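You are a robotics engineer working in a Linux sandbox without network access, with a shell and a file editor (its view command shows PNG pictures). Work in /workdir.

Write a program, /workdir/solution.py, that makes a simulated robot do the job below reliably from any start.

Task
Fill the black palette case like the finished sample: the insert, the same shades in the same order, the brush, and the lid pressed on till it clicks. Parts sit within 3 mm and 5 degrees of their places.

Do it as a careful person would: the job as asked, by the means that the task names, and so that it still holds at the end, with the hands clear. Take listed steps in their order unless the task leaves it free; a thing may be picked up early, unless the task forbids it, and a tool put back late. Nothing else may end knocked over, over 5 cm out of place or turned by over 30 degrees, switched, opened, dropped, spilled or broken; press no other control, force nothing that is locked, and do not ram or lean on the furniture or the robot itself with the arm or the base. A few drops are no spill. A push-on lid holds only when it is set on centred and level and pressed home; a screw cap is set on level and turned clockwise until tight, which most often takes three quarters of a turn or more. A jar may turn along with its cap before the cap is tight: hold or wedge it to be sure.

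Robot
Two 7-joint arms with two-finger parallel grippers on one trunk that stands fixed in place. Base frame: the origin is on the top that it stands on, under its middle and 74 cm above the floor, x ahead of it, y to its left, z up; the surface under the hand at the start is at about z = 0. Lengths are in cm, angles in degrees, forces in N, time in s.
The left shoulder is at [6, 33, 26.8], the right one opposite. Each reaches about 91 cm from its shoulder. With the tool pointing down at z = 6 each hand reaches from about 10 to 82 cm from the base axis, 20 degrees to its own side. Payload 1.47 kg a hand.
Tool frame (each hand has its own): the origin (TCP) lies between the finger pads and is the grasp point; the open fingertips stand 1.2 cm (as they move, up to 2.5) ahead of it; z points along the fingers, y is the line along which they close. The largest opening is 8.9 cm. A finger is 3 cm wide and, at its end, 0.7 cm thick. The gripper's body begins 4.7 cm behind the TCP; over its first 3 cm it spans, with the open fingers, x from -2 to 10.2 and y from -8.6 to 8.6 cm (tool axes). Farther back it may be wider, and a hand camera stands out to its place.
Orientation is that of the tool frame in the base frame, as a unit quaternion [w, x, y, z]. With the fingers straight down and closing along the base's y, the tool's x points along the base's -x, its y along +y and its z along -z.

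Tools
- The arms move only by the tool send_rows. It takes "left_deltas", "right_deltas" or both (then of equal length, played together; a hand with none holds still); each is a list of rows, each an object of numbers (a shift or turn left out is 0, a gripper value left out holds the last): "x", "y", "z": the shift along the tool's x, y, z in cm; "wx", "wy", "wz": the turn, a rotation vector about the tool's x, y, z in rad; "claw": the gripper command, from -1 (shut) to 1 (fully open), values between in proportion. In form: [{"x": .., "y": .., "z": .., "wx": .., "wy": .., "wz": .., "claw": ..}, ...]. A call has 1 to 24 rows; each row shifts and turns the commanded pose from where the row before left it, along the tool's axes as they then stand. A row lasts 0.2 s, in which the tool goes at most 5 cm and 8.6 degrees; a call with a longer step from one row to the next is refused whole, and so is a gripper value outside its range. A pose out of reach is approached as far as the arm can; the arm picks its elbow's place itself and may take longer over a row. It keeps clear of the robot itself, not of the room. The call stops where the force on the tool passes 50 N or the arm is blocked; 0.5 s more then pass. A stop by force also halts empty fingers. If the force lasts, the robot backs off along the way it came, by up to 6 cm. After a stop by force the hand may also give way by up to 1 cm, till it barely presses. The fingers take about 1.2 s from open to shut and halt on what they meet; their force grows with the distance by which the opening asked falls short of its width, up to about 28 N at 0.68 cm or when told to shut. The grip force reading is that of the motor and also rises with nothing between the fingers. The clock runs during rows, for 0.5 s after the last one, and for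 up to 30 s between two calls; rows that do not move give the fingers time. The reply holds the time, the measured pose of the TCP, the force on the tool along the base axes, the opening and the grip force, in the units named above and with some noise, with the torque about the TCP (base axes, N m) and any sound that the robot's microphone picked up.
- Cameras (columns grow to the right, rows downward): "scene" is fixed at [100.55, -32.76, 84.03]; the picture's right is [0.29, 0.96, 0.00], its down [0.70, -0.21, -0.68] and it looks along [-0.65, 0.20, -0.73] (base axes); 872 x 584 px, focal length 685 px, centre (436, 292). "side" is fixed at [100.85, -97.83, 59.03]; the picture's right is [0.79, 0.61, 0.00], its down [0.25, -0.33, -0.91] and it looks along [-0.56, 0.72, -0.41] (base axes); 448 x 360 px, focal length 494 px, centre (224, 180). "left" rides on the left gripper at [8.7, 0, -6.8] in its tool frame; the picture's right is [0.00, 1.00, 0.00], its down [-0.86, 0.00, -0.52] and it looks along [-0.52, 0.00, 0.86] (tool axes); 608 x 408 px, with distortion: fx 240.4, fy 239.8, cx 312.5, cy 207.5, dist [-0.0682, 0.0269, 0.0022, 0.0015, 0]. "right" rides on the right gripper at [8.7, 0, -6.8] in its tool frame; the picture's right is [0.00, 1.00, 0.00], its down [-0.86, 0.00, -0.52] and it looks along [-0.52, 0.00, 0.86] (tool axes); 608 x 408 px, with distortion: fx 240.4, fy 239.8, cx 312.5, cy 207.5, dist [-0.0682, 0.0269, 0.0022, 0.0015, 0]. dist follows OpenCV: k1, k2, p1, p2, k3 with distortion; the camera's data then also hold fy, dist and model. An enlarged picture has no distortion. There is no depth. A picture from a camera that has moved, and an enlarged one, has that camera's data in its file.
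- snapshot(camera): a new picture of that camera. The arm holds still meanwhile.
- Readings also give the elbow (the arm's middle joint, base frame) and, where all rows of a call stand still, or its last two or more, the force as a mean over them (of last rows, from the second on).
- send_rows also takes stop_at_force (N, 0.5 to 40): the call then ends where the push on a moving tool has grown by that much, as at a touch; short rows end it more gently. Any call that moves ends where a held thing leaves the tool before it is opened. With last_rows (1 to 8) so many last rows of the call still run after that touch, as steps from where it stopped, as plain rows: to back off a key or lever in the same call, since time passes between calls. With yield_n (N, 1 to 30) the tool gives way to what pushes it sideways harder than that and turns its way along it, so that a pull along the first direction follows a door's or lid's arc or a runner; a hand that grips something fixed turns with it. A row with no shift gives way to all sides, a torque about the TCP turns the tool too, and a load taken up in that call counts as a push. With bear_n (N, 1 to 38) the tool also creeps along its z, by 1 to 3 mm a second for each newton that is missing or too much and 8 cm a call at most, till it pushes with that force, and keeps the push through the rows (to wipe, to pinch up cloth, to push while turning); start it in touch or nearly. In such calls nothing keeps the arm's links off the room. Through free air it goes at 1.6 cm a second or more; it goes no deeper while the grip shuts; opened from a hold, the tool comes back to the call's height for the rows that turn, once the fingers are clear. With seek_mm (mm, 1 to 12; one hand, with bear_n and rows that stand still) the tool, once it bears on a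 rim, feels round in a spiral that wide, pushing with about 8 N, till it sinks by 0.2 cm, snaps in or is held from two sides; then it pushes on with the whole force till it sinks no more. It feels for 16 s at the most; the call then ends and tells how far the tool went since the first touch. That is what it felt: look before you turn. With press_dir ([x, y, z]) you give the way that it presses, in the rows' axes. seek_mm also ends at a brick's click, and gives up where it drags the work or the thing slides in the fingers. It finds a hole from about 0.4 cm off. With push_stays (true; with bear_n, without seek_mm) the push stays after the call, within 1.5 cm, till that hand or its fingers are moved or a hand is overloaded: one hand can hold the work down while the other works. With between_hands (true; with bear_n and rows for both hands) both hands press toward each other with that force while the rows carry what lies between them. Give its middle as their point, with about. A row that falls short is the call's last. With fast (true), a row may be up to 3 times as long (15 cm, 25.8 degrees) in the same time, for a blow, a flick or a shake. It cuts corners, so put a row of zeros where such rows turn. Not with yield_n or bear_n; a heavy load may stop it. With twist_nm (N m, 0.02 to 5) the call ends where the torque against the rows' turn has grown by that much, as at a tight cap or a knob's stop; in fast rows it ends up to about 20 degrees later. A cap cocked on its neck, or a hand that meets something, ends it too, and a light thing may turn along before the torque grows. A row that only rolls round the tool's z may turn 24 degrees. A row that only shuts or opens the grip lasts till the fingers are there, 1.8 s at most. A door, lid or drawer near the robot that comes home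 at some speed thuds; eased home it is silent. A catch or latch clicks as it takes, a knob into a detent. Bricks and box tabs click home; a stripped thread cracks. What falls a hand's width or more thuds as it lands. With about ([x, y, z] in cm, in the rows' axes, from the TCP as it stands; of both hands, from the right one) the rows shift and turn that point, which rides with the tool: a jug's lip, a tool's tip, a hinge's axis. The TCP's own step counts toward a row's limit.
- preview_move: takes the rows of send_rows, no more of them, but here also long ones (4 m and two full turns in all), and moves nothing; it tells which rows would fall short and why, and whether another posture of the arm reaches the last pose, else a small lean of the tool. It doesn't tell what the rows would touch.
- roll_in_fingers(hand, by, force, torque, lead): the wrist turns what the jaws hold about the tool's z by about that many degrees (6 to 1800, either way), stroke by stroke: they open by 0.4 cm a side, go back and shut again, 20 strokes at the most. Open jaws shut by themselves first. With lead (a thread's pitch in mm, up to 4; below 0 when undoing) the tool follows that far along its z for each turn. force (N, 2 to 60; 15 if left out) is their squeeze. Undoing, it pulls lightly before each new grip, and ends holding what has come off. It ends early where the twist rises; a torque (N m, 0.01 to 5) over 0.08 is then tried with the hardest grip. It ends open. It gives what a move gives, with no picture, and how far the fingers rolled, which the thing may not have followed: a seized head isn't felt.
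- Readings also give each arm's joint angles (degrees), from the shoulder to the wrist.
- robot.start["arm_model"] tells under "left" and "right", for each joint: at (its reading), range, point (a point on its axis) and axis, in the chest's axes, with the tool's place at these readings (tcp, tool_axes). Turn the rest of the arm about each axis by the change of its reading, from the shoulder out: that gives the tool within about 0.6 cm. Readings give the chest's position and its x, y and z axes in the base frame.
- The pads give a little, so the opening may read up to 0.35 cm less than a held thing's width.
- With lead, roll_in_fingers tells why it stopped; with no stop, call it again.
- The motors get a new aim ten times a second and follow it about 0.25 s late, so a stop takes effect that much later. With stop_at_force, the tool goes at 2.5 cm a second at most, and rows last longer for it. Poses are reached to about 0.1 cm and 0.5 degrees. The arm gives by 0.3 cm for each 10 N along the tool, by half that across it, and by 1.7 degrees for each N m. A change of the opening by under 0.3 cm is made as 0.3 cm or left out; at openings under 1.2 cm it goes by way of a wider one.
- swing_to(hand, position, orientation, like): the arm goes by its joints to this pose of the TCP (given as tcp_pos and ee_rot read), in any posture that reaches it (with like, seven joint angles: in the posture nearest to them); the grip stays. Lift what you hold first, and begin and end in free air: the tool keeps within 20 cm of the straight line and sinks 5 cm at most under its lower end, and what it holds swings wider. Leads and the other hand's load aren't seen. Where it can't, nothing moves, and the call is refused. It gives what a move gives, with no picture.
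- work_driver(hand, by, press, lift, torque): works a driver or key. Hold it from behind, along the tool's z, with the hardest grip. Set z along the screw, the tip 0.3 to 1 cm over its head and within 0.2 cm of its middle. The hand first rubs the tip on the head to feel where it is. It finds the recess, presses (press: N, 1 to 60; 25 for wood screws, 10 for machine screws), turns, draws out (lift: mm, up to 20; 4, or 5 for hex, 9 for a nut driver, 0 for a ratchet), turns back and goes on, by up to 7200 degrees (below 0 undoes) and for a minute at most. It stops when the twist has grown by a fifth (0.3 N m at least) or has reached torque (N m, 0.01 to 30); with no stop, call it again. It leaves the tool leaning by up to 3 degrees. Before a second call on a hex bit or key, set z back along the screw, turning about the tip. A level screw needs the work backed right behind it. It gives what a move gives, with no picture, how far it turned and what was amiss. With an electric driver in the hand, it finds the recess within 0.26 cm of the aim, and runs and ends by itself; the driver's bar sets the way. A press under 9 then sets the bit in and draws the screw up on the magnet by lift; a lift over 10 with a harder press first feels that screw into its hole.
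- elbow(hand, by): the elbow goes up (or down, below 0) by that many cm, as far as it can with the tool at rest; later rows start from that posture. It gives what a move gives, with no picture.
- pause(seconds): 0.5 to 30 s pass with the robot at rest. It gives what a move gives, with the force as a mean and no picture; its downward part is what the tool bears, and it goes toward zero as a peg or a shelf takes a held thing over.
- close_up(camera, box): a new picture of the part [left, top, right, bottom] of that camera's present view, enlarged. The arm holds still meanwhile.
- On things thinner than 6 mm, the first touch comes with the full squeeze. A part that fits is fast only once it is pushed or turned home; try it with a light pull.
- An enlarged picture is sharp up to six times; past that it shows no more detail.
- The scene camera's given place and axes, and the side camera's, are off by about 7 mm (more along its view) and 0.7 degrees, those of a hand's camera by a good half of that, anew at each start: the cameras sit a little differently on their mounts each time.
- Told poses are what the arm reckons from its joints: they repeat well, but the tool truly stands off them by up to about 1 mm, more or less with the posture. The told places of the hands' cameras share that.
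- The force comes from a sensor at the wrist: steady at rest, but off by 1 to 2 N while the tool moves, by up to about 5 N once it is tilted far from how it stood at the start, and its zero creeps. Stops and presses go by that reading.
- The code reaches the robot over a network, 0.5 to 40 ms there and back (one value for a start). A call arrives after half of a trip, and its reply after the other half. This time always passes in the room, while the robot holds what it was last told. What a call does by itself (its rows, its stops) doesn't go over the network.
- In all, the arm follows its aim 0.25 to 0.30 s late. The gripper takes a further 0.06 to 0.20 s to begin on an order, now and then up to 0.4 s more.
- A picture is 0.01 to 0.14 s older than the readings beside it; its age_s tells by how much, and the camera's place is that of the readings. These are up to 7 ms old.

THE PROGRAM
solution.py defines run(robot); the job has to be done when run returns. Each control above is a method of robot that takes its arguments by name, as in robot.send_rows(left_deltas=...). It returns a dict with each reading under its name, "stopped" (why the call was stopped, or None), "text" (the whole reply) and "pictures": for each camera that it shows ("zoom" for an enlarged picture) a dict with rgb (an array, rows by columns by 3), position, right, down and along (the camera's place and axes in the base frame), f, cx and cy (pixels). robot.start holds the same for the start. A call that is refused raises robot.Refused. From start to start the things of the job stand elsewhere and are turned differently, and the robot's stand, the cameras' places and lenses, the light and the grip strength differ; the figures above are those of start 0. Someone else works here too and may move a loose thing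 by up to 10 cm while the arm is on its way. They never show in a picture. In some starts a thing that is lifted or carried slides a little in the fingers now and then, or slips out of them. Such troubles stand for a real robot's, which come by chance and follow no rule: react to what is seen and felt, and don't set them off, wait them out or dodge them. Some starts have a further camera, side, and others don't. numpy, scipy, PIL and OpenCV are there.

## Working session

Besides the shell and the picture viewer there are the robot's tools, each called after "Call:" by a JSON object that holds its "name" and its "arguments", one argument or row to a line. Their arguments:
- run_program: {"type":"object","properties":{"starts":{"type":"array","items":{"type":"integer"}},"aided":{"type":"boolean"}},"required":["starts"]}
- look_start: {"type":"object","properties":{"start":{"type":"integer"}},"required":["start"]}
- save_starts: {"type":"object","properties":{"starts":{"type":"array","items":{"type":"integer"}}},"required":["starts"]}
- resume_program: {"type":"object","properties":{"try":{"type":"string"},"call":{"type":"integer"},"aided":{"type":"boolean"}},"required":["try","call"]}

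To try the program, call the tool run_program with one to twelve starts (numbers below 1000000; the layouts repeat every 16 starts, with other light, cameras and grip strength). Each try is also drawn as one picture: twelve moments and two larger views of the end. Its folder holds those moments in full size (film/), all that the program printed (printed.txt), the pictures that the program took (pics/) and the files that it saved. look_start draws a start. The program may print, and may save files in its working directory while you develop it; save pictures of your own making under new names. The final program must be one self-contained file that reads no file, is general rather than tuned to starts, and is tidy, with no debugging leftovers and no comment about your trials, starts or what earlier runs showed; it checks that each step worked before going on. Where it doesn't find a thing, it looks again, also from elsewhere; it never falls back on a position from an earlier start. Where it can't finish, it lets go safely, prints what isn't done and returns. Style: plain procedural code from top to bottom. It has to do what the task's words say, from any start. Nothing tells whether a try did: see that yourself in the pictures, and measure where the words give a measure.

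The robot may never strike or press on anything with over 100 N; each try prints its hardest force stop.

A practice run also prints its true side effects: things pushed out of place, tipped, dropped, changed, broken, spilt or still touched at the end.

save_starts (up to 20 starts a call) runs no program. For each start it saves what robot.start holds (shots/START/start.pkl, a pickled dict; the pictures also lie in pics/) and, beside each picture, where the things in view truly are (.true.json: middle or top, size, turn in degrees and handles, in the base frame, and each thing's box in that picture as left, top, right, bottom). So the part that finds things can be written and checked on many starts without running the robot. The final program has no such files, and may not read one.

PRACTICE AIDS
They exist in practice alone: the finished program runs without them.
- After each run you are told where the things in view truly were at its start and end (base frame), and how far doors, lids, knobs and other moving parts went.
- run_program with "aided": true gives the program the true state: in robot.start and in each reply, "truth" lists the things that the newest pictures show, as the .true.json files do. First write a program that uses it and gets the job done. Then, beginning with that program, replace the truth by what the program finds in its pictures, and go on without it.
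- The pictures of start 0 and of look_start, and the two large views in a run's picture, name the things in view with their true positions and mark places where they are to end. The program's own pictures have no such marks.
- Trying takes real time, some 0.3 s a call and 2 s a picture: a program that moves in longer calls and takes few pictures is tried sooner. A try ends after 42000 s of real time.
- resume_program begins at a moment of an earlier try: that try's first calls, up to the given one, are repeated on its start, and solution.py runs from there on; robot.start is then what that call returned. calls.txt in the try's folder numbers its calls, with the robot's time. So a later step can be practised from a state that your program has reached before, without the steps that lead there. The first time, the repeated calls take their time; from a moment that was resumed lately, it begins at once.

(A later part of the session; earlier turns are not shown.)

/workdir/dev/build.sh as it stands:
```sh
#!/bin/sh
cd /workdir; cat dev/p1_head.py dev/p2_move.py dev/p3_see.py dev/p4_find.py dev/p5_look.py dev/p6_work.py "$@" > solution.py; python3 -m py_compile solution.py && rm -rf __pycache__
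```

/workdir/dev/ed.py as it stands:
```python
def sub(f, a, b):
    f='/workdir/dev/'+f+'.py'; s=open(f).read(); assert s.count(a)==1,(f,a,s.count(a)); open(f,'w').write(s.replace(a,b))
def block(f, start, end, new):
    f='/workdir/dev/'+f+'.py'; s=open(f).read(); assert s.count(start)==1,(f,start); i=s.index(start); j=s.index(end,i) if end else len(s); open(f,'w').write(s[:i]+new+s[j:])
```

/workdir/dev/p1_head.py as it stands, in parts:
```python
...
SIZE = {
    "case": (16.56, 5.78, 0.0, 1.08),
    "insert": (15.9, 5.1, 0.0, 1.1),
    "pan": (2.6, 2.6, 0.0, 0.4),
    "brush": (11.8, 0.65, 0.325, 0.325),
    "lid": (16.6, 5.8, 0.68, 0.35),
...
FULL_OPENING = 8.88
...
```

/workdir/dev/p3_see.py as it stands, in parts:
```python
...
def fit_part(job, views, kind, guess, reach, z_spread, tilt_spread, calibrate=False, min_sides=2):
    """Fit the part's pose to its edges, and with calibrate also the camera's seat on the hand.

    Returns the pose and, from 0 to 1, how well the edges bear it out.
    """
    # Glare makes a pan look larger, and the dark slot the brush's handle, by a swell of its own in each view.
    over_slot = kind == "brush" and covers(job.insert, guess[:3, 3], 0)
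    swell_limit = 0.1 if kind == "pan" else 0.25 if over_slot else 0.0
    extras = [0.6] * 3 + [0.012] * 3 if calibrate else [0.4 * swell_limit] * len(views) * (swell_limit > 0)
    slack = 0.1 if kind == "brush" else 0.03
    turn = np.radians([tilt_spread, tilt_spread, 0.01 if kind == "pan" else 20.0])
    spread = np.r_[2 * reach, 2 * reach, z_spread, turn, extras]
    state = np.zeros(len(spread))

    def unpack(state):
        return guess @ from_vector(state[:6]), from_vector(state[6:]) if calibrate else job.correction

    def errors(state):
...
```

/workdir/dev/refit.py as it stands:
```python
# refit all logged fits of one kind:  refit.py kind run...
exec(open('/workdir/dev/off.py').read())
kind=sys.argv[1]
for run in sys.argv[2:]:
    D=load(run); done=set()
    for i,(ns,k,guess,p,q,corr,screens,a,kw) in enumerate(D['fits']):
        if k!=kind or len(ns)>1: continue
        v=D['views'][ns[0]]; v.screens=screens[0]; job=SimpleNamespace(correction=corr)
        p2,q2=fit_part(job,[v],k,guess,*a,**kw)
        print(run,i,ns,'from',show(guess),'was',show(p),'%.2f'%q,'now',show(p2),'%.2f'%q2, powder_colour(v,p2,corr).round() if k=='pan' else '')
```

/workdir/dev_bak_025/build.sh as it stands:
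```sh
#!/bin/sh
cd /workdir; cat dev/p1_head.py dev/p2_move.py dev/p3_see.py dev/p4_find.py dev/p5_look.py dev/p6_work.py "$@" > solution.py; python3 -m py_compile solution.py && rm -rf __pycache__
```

View /tmp/a.png

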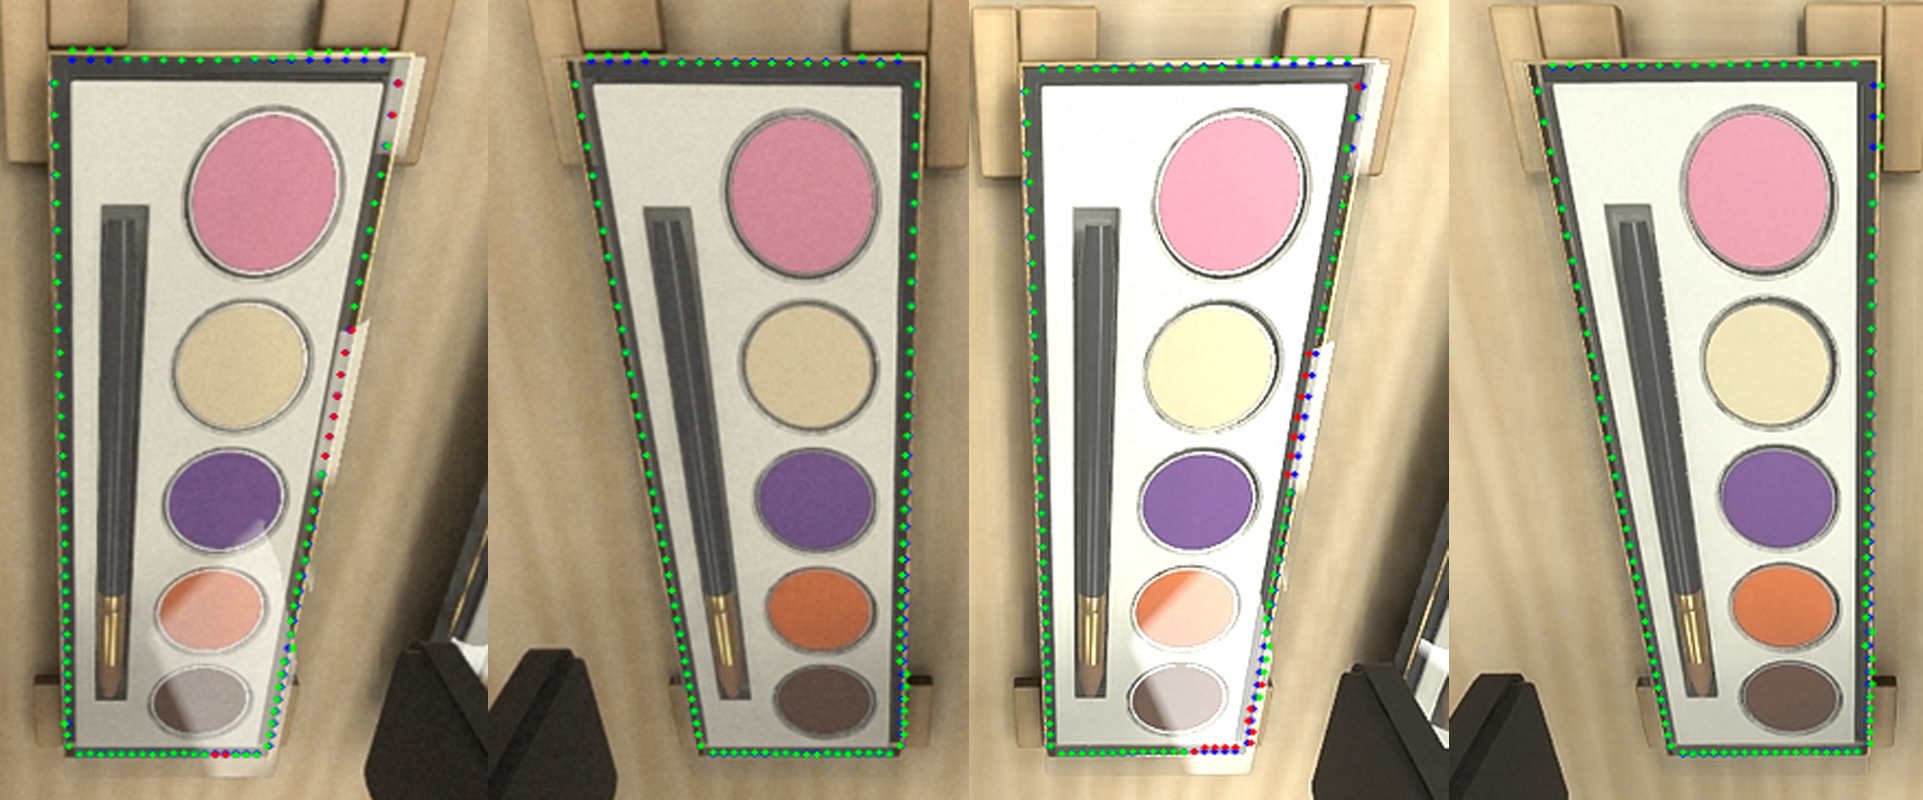

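```bash
cd /workdir; cat > /tmp/e.py <<'E'
exec(open('/workdir/dev/ed.py').read())
sub('p3_see','slack = 0.1 if kind == "brush" else 0.03','slack = {"brush": 0.1, "lid": 0.045}.get(kind, 0.03)')
E
python3 /tmp/e.py
cat > dev/chaos.py <<'E'


# ---- forced drops (development only)
_CH = SimpleNamespace(rng=None, dropped={}, armed=None, p=0.75)
_set_in0 = set_in
def set_in(job, part):
    if _CH.rng is None: _CH.rng = np.random.default_rng(int(job.lens['rgb'].sum()) % 100000)
    if part.name not in _CH.dropped:
        _CH.dropped[part.name] = True
        if _CH.rng.random() < _CH.p: _CH.armed = part
    try: return _set_in0(job, part)
    finally: _CH.armed = None
_play0 = play
def play(job, rows, **o):
    part = _CH.armed
    if part is not None and job.held is part and sum(np.hypot(r.get('x', 0), r.get('y', 0)) for r in rows) > 5:
        _CH.armed = None
        w = SIZE[part.kind][1]; k = int(_CH.rng.integers(0, len(rows)))
        rows = [dict(r) for r in rows[:k + 3]]
        rows[k]['claw'] = float(2 * (w + 1.6) / FULL_OPENING - 1)
        _play0(job, rows); job.robot.pause(seconds=0.5)
        _play0(job, [{'claw': float(max(-1, 2 * (w - 0.8) / FULL_OPENING - 1))}]); job.reply = job.robot.pause(seconds=0.5)
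        job.reply['stopped'] = 'forced: the held thing left the tool at row %d' % k
        return
    _play0(job, rows, **o)
E
dev/build.sh dev/debug.py dev/chaos.py; python3 dev/refit.py lid 028_start8 029_start41 028_start22 | cut -c1-170 | awk '{print $1,$2,$(NF-7),$NF}' | tr '\n' ';'
```

```text
028_start8 83 0.94 0.95;028_start8 85 0.99 0.99;028_start8 87 0.15 0.15;028_start8 88 0.16 0.16;028_start8 89 0.75 0.75;029_start41 83 0.90 0.91;029_start41 85 1.00 1.00;029_start41 87 0.15 0.15;029_start41 88 0.15 0.15;029_start41 89 0.66 0.66;029_start41 90 0.66 0.66;029_start41 91 0.66 0.69;028_start22 86 0.94 0.94;028_start22 90 0.02 0.03;028_start22 91 0.55 0.62;028_start22 92 0.26 0.26;028_start22 93 0.07 0.10;028_start22 94 0.39 0.39;028_start22 95 0.24 0.27;028_start22 96 0.44 0.44;028_start22 97 0.89 0.89;028_start22 98 0.89 0.89;028_start22 99 0.23 0.23;028_start22 100 0.20 0.20;028_start22 102 0.89 0.94;028_start22 103 0.89 0.94;028_start22 104 0.30 0.31;028_start22 106 0.19 0.19;028_start22 107 0.19 0.19;028_start22 108 0.85 0.89;028_start22 109 0.76 0.80;
```

Call:
{"name": "run_program", "arguments": {
  "starts": [48,49,52,55,56,57]
}}

```text
start 48: the program ran to its end; ended at 678 s after 645 calls; force stops 0; side effects: none; picture: runs/030_start48/film.png
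truly, at the start (base frame, cm): palette insert middle [22.3, 5.8, 1.5], turned -42.0 degrees; pink eyeshadow middle [52.6, -37.2, 2.3], turned 135.0 degrees; cream eyeshadow middle [44.4, -29.1, 2.3], turned 135.0 degrees; purple eyeshadow middle [62.4, -27.3, 2.3], turned 135.0 degrees; orange eyeshadow middle [54.3, -19.2, 2.3], turned 135.0 degrees; brown eyeshadow middle [53.5, -28.3, 2.3], turned 135.0 degrees; eye brush middle [30.6, 6.6, 2.1], turned 135.0 degrees; palette lid middle [13.7, -6.2, 1.4], turned 43.0 degrees; finished sample middle [30.1, -23.6, 3.9], turned 135.0 degrees; green eyeshadow middle [49.4, -24.2, 2.3], turned 135.0 degrees; blue eyeshadow middle [48.5, -33.2, 2.3], turned 135.0 degrees; palette case middle [37.7, -16.0, 1.5], turned 135.0 degrees; palette kit board middle [38.4, -15.3, 1.1], turned 135.0 degrees
truly, at the end (base frame, cm): palette insert middle [37.7, -16.0, 1.9], turned 135.0 degrees; pink eyeshadow middle [41.5, -21.0, 2.2], turned 180.0 degrees; cream eyeshadow middle [39.3, -18.7, 2.2], turned 132.0 degrees; purple eyeshadow middle [37.1, -16.6, 2.2], turned 121.0 degrees; orange eyeshadow middle [50.9, -18.1, 1.1], turned 9.0 degrees; brown eyeshadow middle [53.5, -28.2, 2.3], turned 135.0 degrees; eye brush middle [30.8, 6.5, 2.1], turned 136.0 degrees; palette lid middle [13.7, -6.2, 1.4], turned 43.0 degrees; green eyeshadow middle [49.4, -24.2, 2.3], turned 135.0 degrees; blue eyeshadow middle [48.5, -33.2, 2.3], turned 135.0 degrees; palette case middle [37.7, -16.0, 1.5], turned 135.0 degrees; palette kit board middle [38.4, -15.3, 1.1], turned 135.0 degrees; finished sample middle [30.2, -23.6, 3.9], turned 135.0 degrees
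Stopped: the shade 4 is nowhere to be seen. Not done: shade 4, shade 5, brush, lid.

start 49: the program ran to its end; ended at 1002 s after 997 calls; force stops 0; side effects: none; picture: runs/030_start49/film.png
truly, at the start (base frame, cm): palette insert middle [28.5, -2.6, 1.5], turned 135.0 degrees; pink eyeshadow middle [56.1, -40.8, 2.3], turned 135.0 degrees; cream eyeshadow middle [48.0, -32.6, 2.3], turned 135.0 degrees; purple eyeshadow middle [66.0, -30.9, 2.3], turned 135.0 degrees; orange eyeshadow middle [57.9, -22.7, 2.3], turned 135.0 degrees; brown eyeshadow middle [57.0, -31.8, 2.3], turned 135.0 degrees; eye brush middle [34.2, 3.1, 2.1], turned 135.0 degrees; palette lid middle [23.8, -17.5, 1.4], turned 46.0 degrees; finished sample middle [33.7, -27.1, 3.9], turned 135.0 degrees; palette case middle [41.2, -19.6, 1.5], turned 135.0 degrees; palette kit board middle [41.9, -18.9, 1.1], turned 135.0 degrees; green eyeshadow middle [52.9, -27.7, 2.3], turned 135.0 degrees; blue eyeshadow middle [52.1, -36.7, 2.3], turned 135.0 degrees
truly, at the end (base frame, cm): palette insert middle [41.3, -19.4, 1.8], turned 135.0 degrees; pink eyeshadow middle [45.2, -24.4, 2.2], turned 135.0 degrees; cream eyeshadow middle [42.9, -22.1, 2.2], turned 143.0 degrees; purple eyeshadow middle [40.7, -20.0, 2.2], turned 133.0 degrees; orange eyeshadow middle [38.5, -17.8, 2.2], turned 136.0 degrees; brown eyeshadow middle [48.8, -26.2, 1.1], turned 120.0 degrees; eye brush middle [34.2, 3.1, 2.1], turned 135.0 degrees; palette lid middle [23.9, -17.5, 1.4], turned 46.0 degrees; finished sample middle [33.7, -27.1, 3.9], turned 135.0 degrees; palette case middle [41.3, -19.5, 1.5], turned 135.0 degrees; palette kit board middle [42.0, -18.9,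 1.1], turned 135.0 degrees; green eyeshadow middle [52.9, -27.7, 2.3], turned 135.0 degrees; blue eyeshadow middle [52.1, -36.7, 2.3], turned 135.0 degrees
Stopped: the shade 5 will not go into its place. Not done: shade 5, brush, lid.

start 52: the program ran to its end; ended at 1100 s after 1060 calls; force stops 0; side effects: none; picture: runs/030_start52/film.png
truly, at the start (base frame, cm): palette insert middle [19.0, 5.9, 1.5], turned -66.0 degrees; pink eyeshadow middle [52.6, -37.2, 2.3], turned 135.0 degrees; cream eyeshadow middle [44.4, -29.1, 2.3], turned 135.0 degrees; purple eyeshadow middle [62.4, -27.3, 2.3], turned 135.0 degrees; orange eyeshadow middle [54.3, -19.2, 2.3], turned 135.0 degrees; brown eyeshadow middle [53.5, -28.3, 2.3], turned 135.0 degrees; eye brush middle [30.6, 6.6, 2.1], turned 135.0 degrees; palette lid middle [15.5, -11.2, 1.4], turned 89.0 degrees; finished sample middle [30.1, -23.6, 3.9], turned 135.0 degrees; green eyeshadow middle [49.4, -24.2, 2.3], turned 135.0 degrees; palette case middle [37.7, -16.0, 1.5], turned 135.0 degrees; blue eyeshadow middle [48.5, -33.2, 2.3], turned 135.0 degrees; palette kit board middle [38.4, -15.3, 1.1], turned 135.0 degrees
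truly, at the end (base frame, cm): palette insert middle [37.6, -15.9, 1.8], turned 135.0 degrees; pink eyeshadow middle [41.4, -20.8, 2.2], turned -147.0 degrees; cream eyeshadow middle [39.3, -18.7, 2.2], turned 141.0 degrees; purple eyeshadow middle [37.0, -16.5, 2.2], turned 63.0 degrees; orange eyeshadow middle [34.8, -14.3, 2.2], turned 134.0 degrees; brown eyeshadow middle [32.7, -12.1, 2.2], turned -50.0 degrees; eye brush middle [38.8, -14.8, 2.3], turned 135.0 degrees; palette lid middle [37.6, -16.0, 2.5], turned -45.0 degrees; palette case middle [37.6, -16.0, 1.5], turned 135.0 degrees; finished sample middle [30.1, -23.6, 3.9], turned 135.0 degrees; palette kit board middle [38.4, -15.3, 1.1], turned 135.0 degrees; green eyeshadow middle [49.0, -24.1, 2.3], turned 137.0 degrees; blue eyeshadow middle [48.6, -33.4, 2.3], turned 131.0 degrees
Done: the case is filled like the sample and its lid has clicked shut.

start 55: the program ran to its end; ended at 408 s after 357 calls; force stops 0; side effects: none; picture: runs/030_start55/film.png
truly, at the start (base frame, cm): palette insert middle [24.0, 5.5, 1.5], turned -41.0 degrees; pink eyeshadow middle [52.6, -37.2, 2.3], turned 135.0 degrees; cream eyeshadow middle [44.4, -29.1, 2.3], turned 135.0 degrees; purple eyeshadow middle [62.4, -27.3, 2.3], turned 135.0 degrees; orange eyeshadow middle [54.3, -19.2, 2.3], turned 135.0 degrees; brown eyeshadow middle [53.5, -28.3, 2.3], turned 135.0 degrees; eye brush middle [30.6, 6.6, 2.1], turned 135.0 degrees; palette lid middle [18.2, -5.8, 1.4], turned 135.0 degrees; finished sample middle [30.1, -23.6, 3.9], turned 135.0 degrees; green eyeshadow middle [49.4, -24.2, 2.3], turned 135.0 degrees; blue eyeshadow middle [48.5, -33.2, 2.3], turned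 135.0 degrees; palette case middle [37.7, -16.0, 1.5], turned 135.0 degrees; palette kit board middle [38.4, -15.3, 1.1], turned 135.0 degrees
truly, at the end (base frame, cm): palette insert middle [37.7, -16.0, 1.8], turned 135.0 degrees; pink eyeshadow middle [50.2, -33.8, 2.1], turned 113.0 degrees; cream eyeshadow middle [44.4, -29.1, 2.3], turned 135.0 degrees; purple eyeshadow middle [62.5, -27.3, 2.3], turned 135.0 degrees; orange eyeshadow middle [54.3, -19.2, 2.3], turned 135.0 degrees; brown eyeshadow middle [53.5, -28.3, 2.3], turned 135.0 degrees; eye brush middle [31.3, 5.6, 2.2], turned 141.0 degrees; palette lid middle [18.3, -5.8, 1.4], turned 135.0 degrees; blue eyeshadow middle [48.5, -33.2, 2.3], turned 135.0 degrees; green eyeshadow middle [49.4, -24.2, 2.3], turned 135.0 degrees; finished sample middle [30.1, -23.6, 3.9], turned 135.0 degrees; palette case middle [37.6, -16.0, 1.5], turned 135.0 degrees; palette kit board middle [38.4, -15.3, 1.1], turned 135.0 degrees
Stopped: the shade 1 is nowhere to be seen. Not done: shade 1, shade 2, shade 3, shade 4, shade 5, brush, lid.

start 56: the program ran to its end; ended at 767 s after 743 calls; force stops 0; side effects: none; picture: runs/030_start56/film.png
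truly, at the start (base frame, cm): palette insert middle [20.2, -1.5, 1.5], turned -3.0 degrees; pink eyeshadow middle [52.6, -37.2, 2.3], turned 135.0 degrees; cream eyeshadow middle [44.4, -29.1, 2.3], turned 135.0 degrees; purple eyeshadow middle [62.4, -27.3, 2.3], turned 135.0 degrees; orange eyeshadow middle [54.3, -19.2, 2.3], turned 135.0 degrees; brown eyeshadow middle [53.5, -28.3, 2.3], turned 135.0 degrees; eye brush middle [30.6, 6.6, 2.1], turned 135.0 degrees; palette lid middle [47.9, -5.5, 1.4], turned 105.0 degrees; palette case middle [37.7, -16.0, 1.5], turned 135.0 degrees; palette kit board middle [38.4, -15.3, 1.1], turned 135.0 degrees; blue eyeshadow middle [48.5, -33.2, 2.3], turned 135.0 degrees; green eyeshadow middle [49.4, -24.2, 2.3], turned 135.0 degrees; finished sample middle [30.1, -23.6, 3.9], turned 135.0 degrees
truly, at the end (base frame, cm): palette insert middle [37.8, -15.9, 1.8], turned 135.0 degrees; pink eyeshadow middle [41.6, -20.9, 2.2], turned 135.0 degrees; cream eyeshadow middle [39.3, -18.7, 2.2], turned 137.0 degrees; purple eyeshadow middle [37.2, -16.5, 2.2], turned 136.0 degrees; orange eyeshadow middle [51.0, -19.0, 1.1], turned 43.0 degrees; brown eyeshadow middle [53.4, -28.4, 2.3], turned 136.0 degrees; eye brush middle [30.6, 6.6, 2.1], turned 135.0 degrees; palette lid middle [48.0, -5.5, 1.4], turned 105.0 degrees; green eyeshadow middle [49.4, -24.2, 2.3], turned 135.0 degrees; blue eyeshadow middle [48.4, -32.8, 2.3], turned 136.0 degrees; palette case middle [37.7, -15.9, 1.5], turned 135.0 degrees; palette kit board middle [38.4, -15.3, 1.1], turned 135.0 degrees; finished sample middle [30.1, -23.6, 3.9], turned 135.0 degrees
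Stopped: the shade 4 is nowhere to be seen. Not done: shade 4, shade 5, brush, lid.

start 57: the program ran to its end; ended at 1062 s after 1068 calls; force stops 0; side effects: none; picture: runs/030_start57/film.png
truly, at the start (base frame, cm): palette insert middle [40.1, -0.6, 1.5], turned -145.0 degrees; pink eyeshadow middle [52.6, -37.2, 2.3], turned 135.0 degrees; cream eyeshadow middle [44.4, -29.1, 2.3], turned 135.0 degrees; purple eyeshadow middle [62.4, -27.3, 2.3], turned 135.0 degrees; orange eyeshadow middle [54.3, -19.2, 2.3], turned 135.0 degrees; brown eyeshadow middle [53.5, -28.3, 2.3], turned 135.0 degrees; eye brush middle [30.6, 6.6, 2.1], turned 135.0 degrees; palette lid middle [17.6, -11.9, 1.4], turned 40.0 degrees; palette case middle [37.7, -16.0, 1.5], turned 135.0 degrees; palette kit board middle [38.4, -15.3, 1.1], turned 135.0 degrees; green eyeshadow middle [49.4, -24.2, 2.3], turned 135.0 degrees; finished sample middle [30.1, -23.6, 3.9], turned 135.0 degrees
truly, at the end (base frame, cm): palette insert middle [38.1, -15.8, 1.8], turned 135.0 degrees; pink eyeshadow middle [42.0, -20.7, 2.2], turned 135.0 degrees; cream eyeshadow middle [39.8, -18.5, 2.2], turned 162.0 degrees; purple eyeshadow middle [37.6, -16.3, 2.2], turned 137.0 degrees; orange eyeshadow middle [35.4, -14.1, 2.2], turned 139.0 degrees; brown eyeshadow middle [33.1, -12.0, 2.2], turned 89.0 degrees; eye brush middle [39.2, -14.6, 2.3], turned 135.0 degrees; palette lid middle [38.1, -15.8, 2.5], turned -45.0 degrees; palette case middle [38.1, -15.8, 1.5], turned 136.0 degrees; finished sample middle [30.5, -23.4, 3.9], turned 136.0 degrees; palette kit board middle [38.7, -15.1, 1.1], turned 136.0 degrees; green eyeshadow middle [49.8, -23.8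, 2.3], turned 136.0 degrees; blue eyeshadow middle [49.1, -32.9, 2.3], turned 133.0 degrees
Done: the case is filled like the sample and its lid has clicked shut.
```

```bash
cd /workdir && ls && ls runs | tail -20 && wc -l dev/p*.py && cat dev/chaos.py && python3 dev/audit.py '030_*' | head -100
```

```text
dev
dev_bak_020
dev_bak_021
dev_bak_025
pics
runs
shots
solution.py
start0
tmp
028_start28
028_start8
029_start23
029_start33
029_start34
029_start35
029_start37
029_start38
029_start41
029_start43
029_start44
029_start45
029_start46
029_start47
030_start48
030_start49
030_start52
030_start55
030_start56
030_start57
  131 dev/p1_head.py
  189 dev/p2_move.py
  221 dev/p3_see.py
  142 dev/p4_find.py
  259 dev/p5_look.py
  321 dev/p6_work.py
   15 dev/pics.py
 1278 total


# ---- forced drops (development only)
_CH = SimpleNamespace(rng=None, dropped={}, armed=None, p=0.75)
_set_in0 = set_in
def set_in(job, part):
    if _CH.rng is None: _CH.rng = np.random.default_rng(int(job.lens['rgb'].sum()) % 100000)
    if part.name not in _CH.dropped:
        _CH.dropped[part.name] = True
        if _CH.rng.random() < _CH.p: _CH.armed = part
    try: return _set_in0(job, part)
    finally: _CH.armed = None
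_play0 = play
def play(job, rows, **o):
    part = _CH.armed
    if part is not None and job.held is part and sum(np.hypot(r.get('x', 0), r.get('y', 0)) for r in rows) > 5:
        _CH.armed = None
        w = SIZE[part.kind][1]; k = int(_CH.rng.integers(0, len(rows)))
        rows = [dict(r) for r in rows[:k + 3]]
        rows[k]['claw'] = float(2 * (w + 1.6) / FULL_OPENING - 1)
        _play0(job, rows); job.robot.pause(seconds=0.5)
        _play0(job, [{'claw': float(max(-1, 2 * (w - 0.8) / FULL_OPENING - 1))}]); job.reply = job.robot.pause(seconds=0.5)
        job.reply['stopped'] = 'forced: the held thing left the tool at row %d' % k
        return
    _play0(job, rows, **o)
030_start48 | pans max xy 0.04 z 0.03 t 0.2 | relF 0.5 -0.1 0.7 |  | SLIP in set_in insert; set_in insert False  t167; locate insert: 5 fits; locate insert: 6 fits; SLIP in set_in shade 1; set_in shade 1 False  t293; locate shade 1: 6 fits; SLIP in set_in shade 2; set_in shade 2 False  t412; SLIP in set_in shade 3; set_in shade 3 False  t461; locate shade 3: 6 fits; SLIP in set_in shade 4; set_in shade 4 False  t584
030_start49 | pans max xy 0.05 z 0.09 t 0.1 | relF 0.5 0.4 0.8 0.0 0.6 |  | SLIP in set_in insert; set_in insert False  t167; locate insert: 6 fits; locate insert: 6 fits; SLIP in set_in shade 2; set_in shade 2 False  t356; locate shade 2: 5 fits; SLIP in set_in shade 3; set_in shade 3 False  t461; SLIP in set_in shade 4; set_in shade 4 False  t554; locate shade 4: 8 fits; SLIP in set_in shade 5; set_in shade 5 False  t674; locate shade 5: 6 fits; pick_up shade 5  False  t725; pick_up shade 5  False  t764; pick_up shade 5  False  t801; pick_up shade 5  False  t833; pick_up shade 5  False  t865; pick_up shade 5  False  t896; pick_up shade 5  False  t929; pick_up shade 5  False  t954;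 pick_up shade 5  False  t987
030_start52 | pans max xy 1.35 z 0.50 t 0.3 | relF 0.0 0.8 0.8 1.4 1.1 2.1 |  | SLIP in set_in insert; set_in insert False  t168; locate insert: 10 fits; locate insert: 6 fits; SLIP in set_in shade 1; set_in shade 1 False  t300; locate shade 1: 6 fits; SLIP in set_in shade 2; set_in shade 2 False  t422; nudge_into_well shade 2   t458; SLIP in set_in shade 3; set_in shade 3 False  t506; locate shade 3: 6 fits; SLIP in set_in shade 4; set_in shade 4 False  t627; locate shade 4: 6 fits; SLIP in set_in shade 5; set_in shade 5 False  t742; nudge_into_well shade 5   t783; SLIP in set_in brush; set_in brush False  t838; locate brush: 7 fits; SLIP in set_in lid; set_in lid False  t1004; locate lid: 5 fits
030_start55  | relF 0.8 |  | SLIP in set_in insert; set_in insert False  t170; SLIP in set_in shade 1; set_in shade 1 False  t286
030_start56 | pans max xy 1.28 z 0.45 t 0.9 | relF 0.5 1.8 1.3 |  | SLIP in set_in insert; set_in insert False  t163; locate insert: 6 fits; locate insert: 6 fits; SLIP in set_in shade 1; set_in shade 1 False  t290; locate shade 1: 6 fits; SLIP in set_in shade 2; set_in shade 2 False  t416; nudge_into_well shade 2   t453; SLIP in set_in shade 3; set_in shade 3 False  t502; locate shade 3: 6 fits; pick_up shade 3  False  t557; locate shade 3: 6 fits; SLIP in set_in shade 4; set_in shade 4 False  t674
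030_start57 | pans max xy 0.14 z 0.12 t 1.2 | relF 0.8 0.4 0.9 1.2 0.7 0.2 0.5 | check_base shade 2 0.59 | SLIP in set_in insert; set_in insert False  t167; locate insert: 6 fits; SLIP in set_in shade 1; set_in shade 1 False  t281; locate shade 1: 6 fits; SLIP in set_in shade 2; set_in shade 2 False  t400; locate shade 2: 6 fits; check_base shade 2 False  t457; set_in shade 2 False  t457; SLIP in set_in shade 3; set_in shade 3 False  t576; locate shade 3: 8 fits; SLIP in set_in shade 4; set_in shade 4 False  t686; SLIP in set_in shade 5; set_in shade 5 False  t779; SLIP in set_in shade 5; set_in shade 5 False  t818; SLIP in set_in shade 5; set_in shade 5 False  t854
```

```bash
cd /workdir && cat dev/p1_head.py dev/p2_move.py
```

```text
"""Fill the palette case like the sample: insert, five shades, brush, then the lid.

The right hand does the work, guided by its own camera. Poses are 4x4 matrices in the
base frame and lengths are in cm. A part's frame has x along its length and z up.
"""
from itertools import permutations, product
from types import SimpleNamespace

import cv2
import numpy as np
from numpy.linalg import inv, norm
from scipy.ndimage import distance_transform_edt, gaussian_filter1d
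from scipy.optimize import least_squares
from scipy.spatial.transform import Rotation

# Each part's length and width, and how far it reaches above and below its frame's origin.
# The origin is on the case's rim, the insert's and a pan's top, the brush's axis and the
# upper edge of the lid's gold band.
SIZE = {
    "case": (16.56, 5.78, 0.0, 1.08),
    "insert": (15.9, 5.1, 0.0, 1.1),
    "pan": (2.6, 2.6, 0.0, 0.4),
    "brush": (11.8, 0.65, 0.325, 0.325),
    "lid": (16.6, 5.8, 0.68, 0.35),
}
CASE_DEPTH = 0.68
INSERT_TOP = SIZE["insert"][3] - CASE_DEPTH
WELLS = [(3.08 * i, 0.8) for i in range(-2, 3)]
WELL_DEPTH = 0.42
SLOT_Y, SLOT_DEPTH = -1.58, 0.5
POWDER_RADIUS = 1.25
FERRULE = (2.42, 4.65)
BAND_THICKNESS = 0.08
SAMPLE_TILT, SAMPLE_HEIGHT = 30.0, 2.5

# Heights over the case's rim at which a part is looked for, the tilt to expect of it,
# and how far below its top it is gripped.
LEVELS = {"case": (0.0,), "insert": (0.0, 0.9), "pan": (0.5, -0.7), "brush": (0.1, -0.7), "lid": (-0.75, 0.4)}
TILT_SPREAD = {"case": 0.5, "insert": 5.0, "pan": 12.0, "brush": 5.0, "lid": 5.0}
GRIP_DEPTH = {"insert": 0.7, "pan": 0.47, "brush": 0.6, "lid": 0.85}

SHOULDER = np.array([6.0, -33.0])
WORK_AREA = np.array([42.0, -18.0, 2.0])
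FREE_HEIGHT = 10.5
FULL_OPENING = 8.88
DOWN = np.diag([1.0, -1.0, -1.0, 1.0])
ROW_KEYS = ("x", "y", "z", "wx", "wy", "wz")
WHOLE_VIEW, VIEW_PAST_FINGERS = (0, 0, 608, 408), (121, 10, 486, 255)
CELL = 0.15
GOOD_FIT = 0.6
TRIES = 10


class GiveUp(Exception):
    """The job cannot go on."""


# ---------------------------------------------------------------- geometry

def frame(x=0.0, y=0.0, z=0.0, yaw=0.0, pitch=0.0, roll=0.0):
    pose = np.eye(4)
    pose[:3, :3] = Rotation.from_euler("ZYX", [yaw, pitch, roll], degrees=True).as_matrix()
    pose[:3, 3] = x, y, z
    return pose


def from_vector(vector):
    pose = np.eye(4)
    pose[:3, :3] = Rotation.from_rotvec(vector[3:]).as_matrix()
    pose[:3, 3] = vector[:3]
    return pose


def to_vector(pose):
    return np.r_[pose[:3, 3], Rotation.from_matrix(pose[:3, :3]).as_rotvec()]


def transform(pose, points):
    return np.asarray(points, float) @ pose[:3, :3].T + pose[:3, 3]


def heading(pose):
    return np.degrees(np.arctan2(pose[1, 0], pose[0, 0]))


def lean(pose):
    return np.degrees(np.arccos(min(1.0, abs(pose[2, 2]))))


def wrap(angle):
    return (angle + 180.0) % 360.0 - 180.0


def levelled(pose):
    return frame(*pose[:3, 3], heading(pose))


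def at_height(pose, z):
    return frame(z=z - pose[2, 3]) @ pose


def apart(a, b):
    """Horizontal distance between two poses."""
    return norm(a[:2, 3] - b[:2, 3])


def gap(a, b):
    """Distance in cm and angle in degrees between two poses."""
    step = to_vector(inv(a) @ b)
    return norm(step[:3]), np.degrees(norm(step[3:]))


def turned_like(pose, other):
    """The pose or its half turn, whichever heads the other's way."""
    return pose if abs(wrap(heading(pose) - heading(other))) < 90 else pose @ frame(yaw=180)


def corners(kind, pose, margin=0.0):
    length, width, above, below = SIZE[kind]
    return transform(pose, [(x * (length / 2 + margin), y * (width / 2 + margin), z)
                            for x in (-1, 1) for y in (-1, 1) for z in (above, -below)])


def covers(thing, points, margin):
    """Which points lie over or under the thing, counting it wider by the margin."""
    local = np.abs(transform(inv(levelled(thing.pose)), points)[..., :2])
    if thing.kind == "pan":
        return norm(local, axis=-1) < SIZE["pan"][0] / 2 + margin
    return np.all(local < np.array(SIZE[thing.kind][:2]) / 2 + margin, axis=-1)


# ---------------------------------------------------------------- moving

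def tool_pose(reply, hand="right"):
    w, x, y, z = reply[hand + "_ee_rot"]
    return from_vector(np.r_[reply[hand + "_tcp_pos"], Rotation.from_quat([x, y, z, w]).as_rotvec()])


def opening(job):
    return job.reply["right_gripper_width"]


def tip_reach(width):
    """How far the fingertips stand ahead of the TCP: the fingers swing on 5.5 cm links."""
    return np.sqrt(5.5 ** 2 - (width / 2 - 0.89) ** 2) - 3.0


def tip_height(job):
    return tool_pose(job.reply)[2, 3] - tip_reach(opening(job))


def wrist_turn(pose):
    """How far the wrist is turned from the middle of its range, and the heading of that middle."""
    x, y = pose[:2, 3] - SHOULDER
    middle = np.degrees(np.arctan2(y, x)) + 10.0
    return wrap(heading(pose) - middle), middle


def easier_way(pose):
    """The pose or its half turn, whichever the wrist takes more easily."""
    return min((pose, pose @ frame(yaw=180)), key=lambda option: abs(wrist_turn(option)[0]))


def path(start, goal, step=4.0, turn=8.0):
    """Poses along a straight move that turns the way round which the wrist's range allows."""
    spin = sum(wrist_turn(goal)) - sum(wrist_turn(start)) if gap(start, goal)[1] > 10 else 0.0
    tilt = to_vector(frame(yaw=-spin) @ goal @ inv(start))[3:]
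    shift = goal[:3, 3] - start[:3, 3]
    count = int(max(norm(shift) / step, (abs(spin) + np.degrees(norm(tilt))) / turn)) + 1
    poses = []
    for share in np.arange(count + 1) / count:
        poses.append(frame(yaw=spin * share) @ from_vector(np.r_[0, 0, 0, tilt * share]) @ start)
        poses[-1][:3, 3] = start[:3, 3] + shift * share
    return poses


def rows_along(poses):
    return [dict(zip(ROW_KEYS, to_vector(inv(a) @ b).tolist())) for a, b in zip(poses, poses[1:])]


def reachable(job, goal):
    """Can the arm go up, across and down to the goal?"""
    height = max(job.aim[2, 3], goal[2, 3], FREE_HEIGHT)
    stops = job.aim, at_height(job.aim, height), at_height(goal, height), goal
    rows = [row for a, b in zip(stops, stops[1:]) for row in rows_along(path(a, b, 30.0, 60.0))]
    try:
        return "fall short" not in job.robot.preview_move(right_deltas=rows)["text"]
    except job.robot.Refused:
        return False


def play(job, rows, **options):
    """Send rows to the right arm, and listen for the lid's click."""
    job.reply = job.robot.send_rows(right_deltas=rows, **options)
    job.clicked |= any(sound in str(job.reply.get("heard")) for sound in ("click", "snap"))


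def send(job, goal, step=4.0, **options):
    """One straight move of the commanded pose. False if it was stopped on the way."""
    rows = rows_along(path(job.aim, goal, step))
    for first in range(0, len(rows), 24):
        play(job, rows[first:first + 24], **options)
        if job.reply["stopped"]:
            job.aim = tool_pose(job.reply)
            return False
    job.aim = goal
    return True


def move(job, goal, step=4.0):
    """Move in a straight line and check that the tool got there."""
    for _ in range(2):
        if not send(job, goal, step):
            return False
        distance, angle = gap(tool_pose(job.reply), goal)
        if distance < 0.45 and angle < 1.5:
            return True
        job.aim = tool_pose(job.reply)
    return False


def lower(job, goal, force):
    """Ease down to the goal in short stages, each correcting the joints' lag. False at a touch."""
    resting = job.reply["right_wrist_force"][2]
    for _ in range(25):
        error = to_vector(inv(tool_pose(job.reply)) @ goal)
        if error[2] < 0.03:
            return True
        step = 0.6 * error
        step[2] = min(error[2], 0.25)
        free = send(job, job.aim @ from_vector(step), 0.1, stop_at_force=force)
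        if not free or job.reply["right_wrist_force"][2] - resting > force:
            return False
    return False


def swing(job, goal):
    """Go by the joints to the goal, in the posture that leaves the wrist room both ways."""
    turn, middle = wrist_turn(goal)
    x, y, z, w = Rotation.from_matrix(goal[:3, :3]).as_quat().tolist()
    try:
        job.reply = job.robot.swing_to(hand="right", position=goal[:3, 3].tolist(), orientation=[w, x, y, z],
                                       like=[float(middle), -15.0, -10.0, 115.0, 0.0, 75.0, float(-turn)])
    except job.robot.Refused:
        return False
    job.aim = tool_pose(job.reply)
    return gap(job.aim, goal)[0] < 2


def set_opening(job, width, sink=0.0):
    claw = float(np.clip(2 * width / FULL_OPENING - 1, -1, 1))
    play(job, [{"claw": claw, "z": float(sink)}])
    job.aim = tool_pose(job.reply) if job.reply["stopped"] else job.aim @ frame(z=sink)
    job.reply = job.robot.pause(seconds=0.5)


def park_left_arm(job):
    start = tool_pose(job.reply, "left")
    goal = frame(35, 33, max(start[2, 3], 30), 150) @ DOWN
    turn, shift = to_vector(goal @ inv(start))[3:], goal[:3, 3] - start[:3, 3]
    poses = []
    for share in np.linspace(0, 1, 25):
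        poses.append(from_vector(np.r_[0, 0, 0, turn * share]) @ start)
        poses[-1][:3, 3] = start[:3, 3] + shift * share
    job.reply = job.robot.send_rows(left_deltas=rows_along(poses))
    if apart(tool_pose(job.reply, "left"), goal) > 15:
        raise GiveUp("the left arm does not get out of the way")


# ---------------------------------------------------------------- keeping clear

def finger_points(width):
    """Points on the fingers' tips and outer sides, in the tool frame."""
    outline = (0, 0), (0.35, 0), (0.7, 0), (1.05, 1.8), (1.4, 3.5), (2.3, 4.6), (4.0, 6.1)
    return np.array([(x, side * (width / 2 + out), tip_reach(width) - up)
                     for x in np.linspace(-1.5, 1.5, 5) for side in (-1, 1) for out, up in outline])


def skyline(job, points, margin, without=None):
    """How high the known things stand at these places, counting each wider by the margin."""
    heights = np.full(len(points), -np.inf)
    for thing in job.things:
        if thing is not without and thing.pose is not None:
            under = covers(thing, points, margin)
            heights[under] = np.maximum(heights[under], corners(thing.kind, thing.pose)[:, 2].max())
    if job.sample is not None:
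        uphill = -job.sample[:2, 2] / norm(job.sample[:2, 2])
        up, along = ((points[:, :2] - job.sample[:2, 3]) @ np.column_stack([uphill, job.sample[:2, 0]])).T
        under = (np.abs(along) < 9.1 + margin) & (np.abs(up - 1.7) < 4.8 + margin)
        slope = np.minimum(0.8 + (up + margin) * np.tan(np.radians(SAMPLE_TILT)), 2.4)
        heights[under] = np.maximum(heights, job.sample[2, 3] + slope)[under]
    return heights


def safe_height(job, start, goal):
    """The lowest height of the TCP at which the fingers and their load pass over everything."""
    points = finger_points(opening(job))
    if job.held is not None:
        length, width, _, below = SIZE[job.held.kind]
        underside = list(product(np.linspace(-length, length, 13) / 2, (-width / 2, 0, width / 2), [-below]))
        points = np.vstack([points, transform(job.in_hand, underside)])
    swept = np.vstack([transform(at_height(pose, 0), points) for pose in path(start, goal, 1.5)])
    tops = np.maximum(skyline(job, swept, 1.2, job.held), job.rim + 0.7)
    return np.max(tops + 0.9 - swept[:, 2])


def travel(job, goal):
    """Go up, across and down to the goal. A load is carried slowly and as low as it safely can be."""
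    if job.held is None and apart(job.aim, goal) > 8:
        height = FREE_HEIGHT
    else:
        height = safe_height(job, job.aim, goal)
    step = 4.0 if job.held is None else 2.5
    if job.aim[2, 3] < height - 0.2 and not move(job, at_height(job.aim, height), 1.0):
        return False
    if goal[2, 3] < height - 0.2 and not move(job, at_height(goal, height), step):
        return False
    return move(job, goal, step)
```

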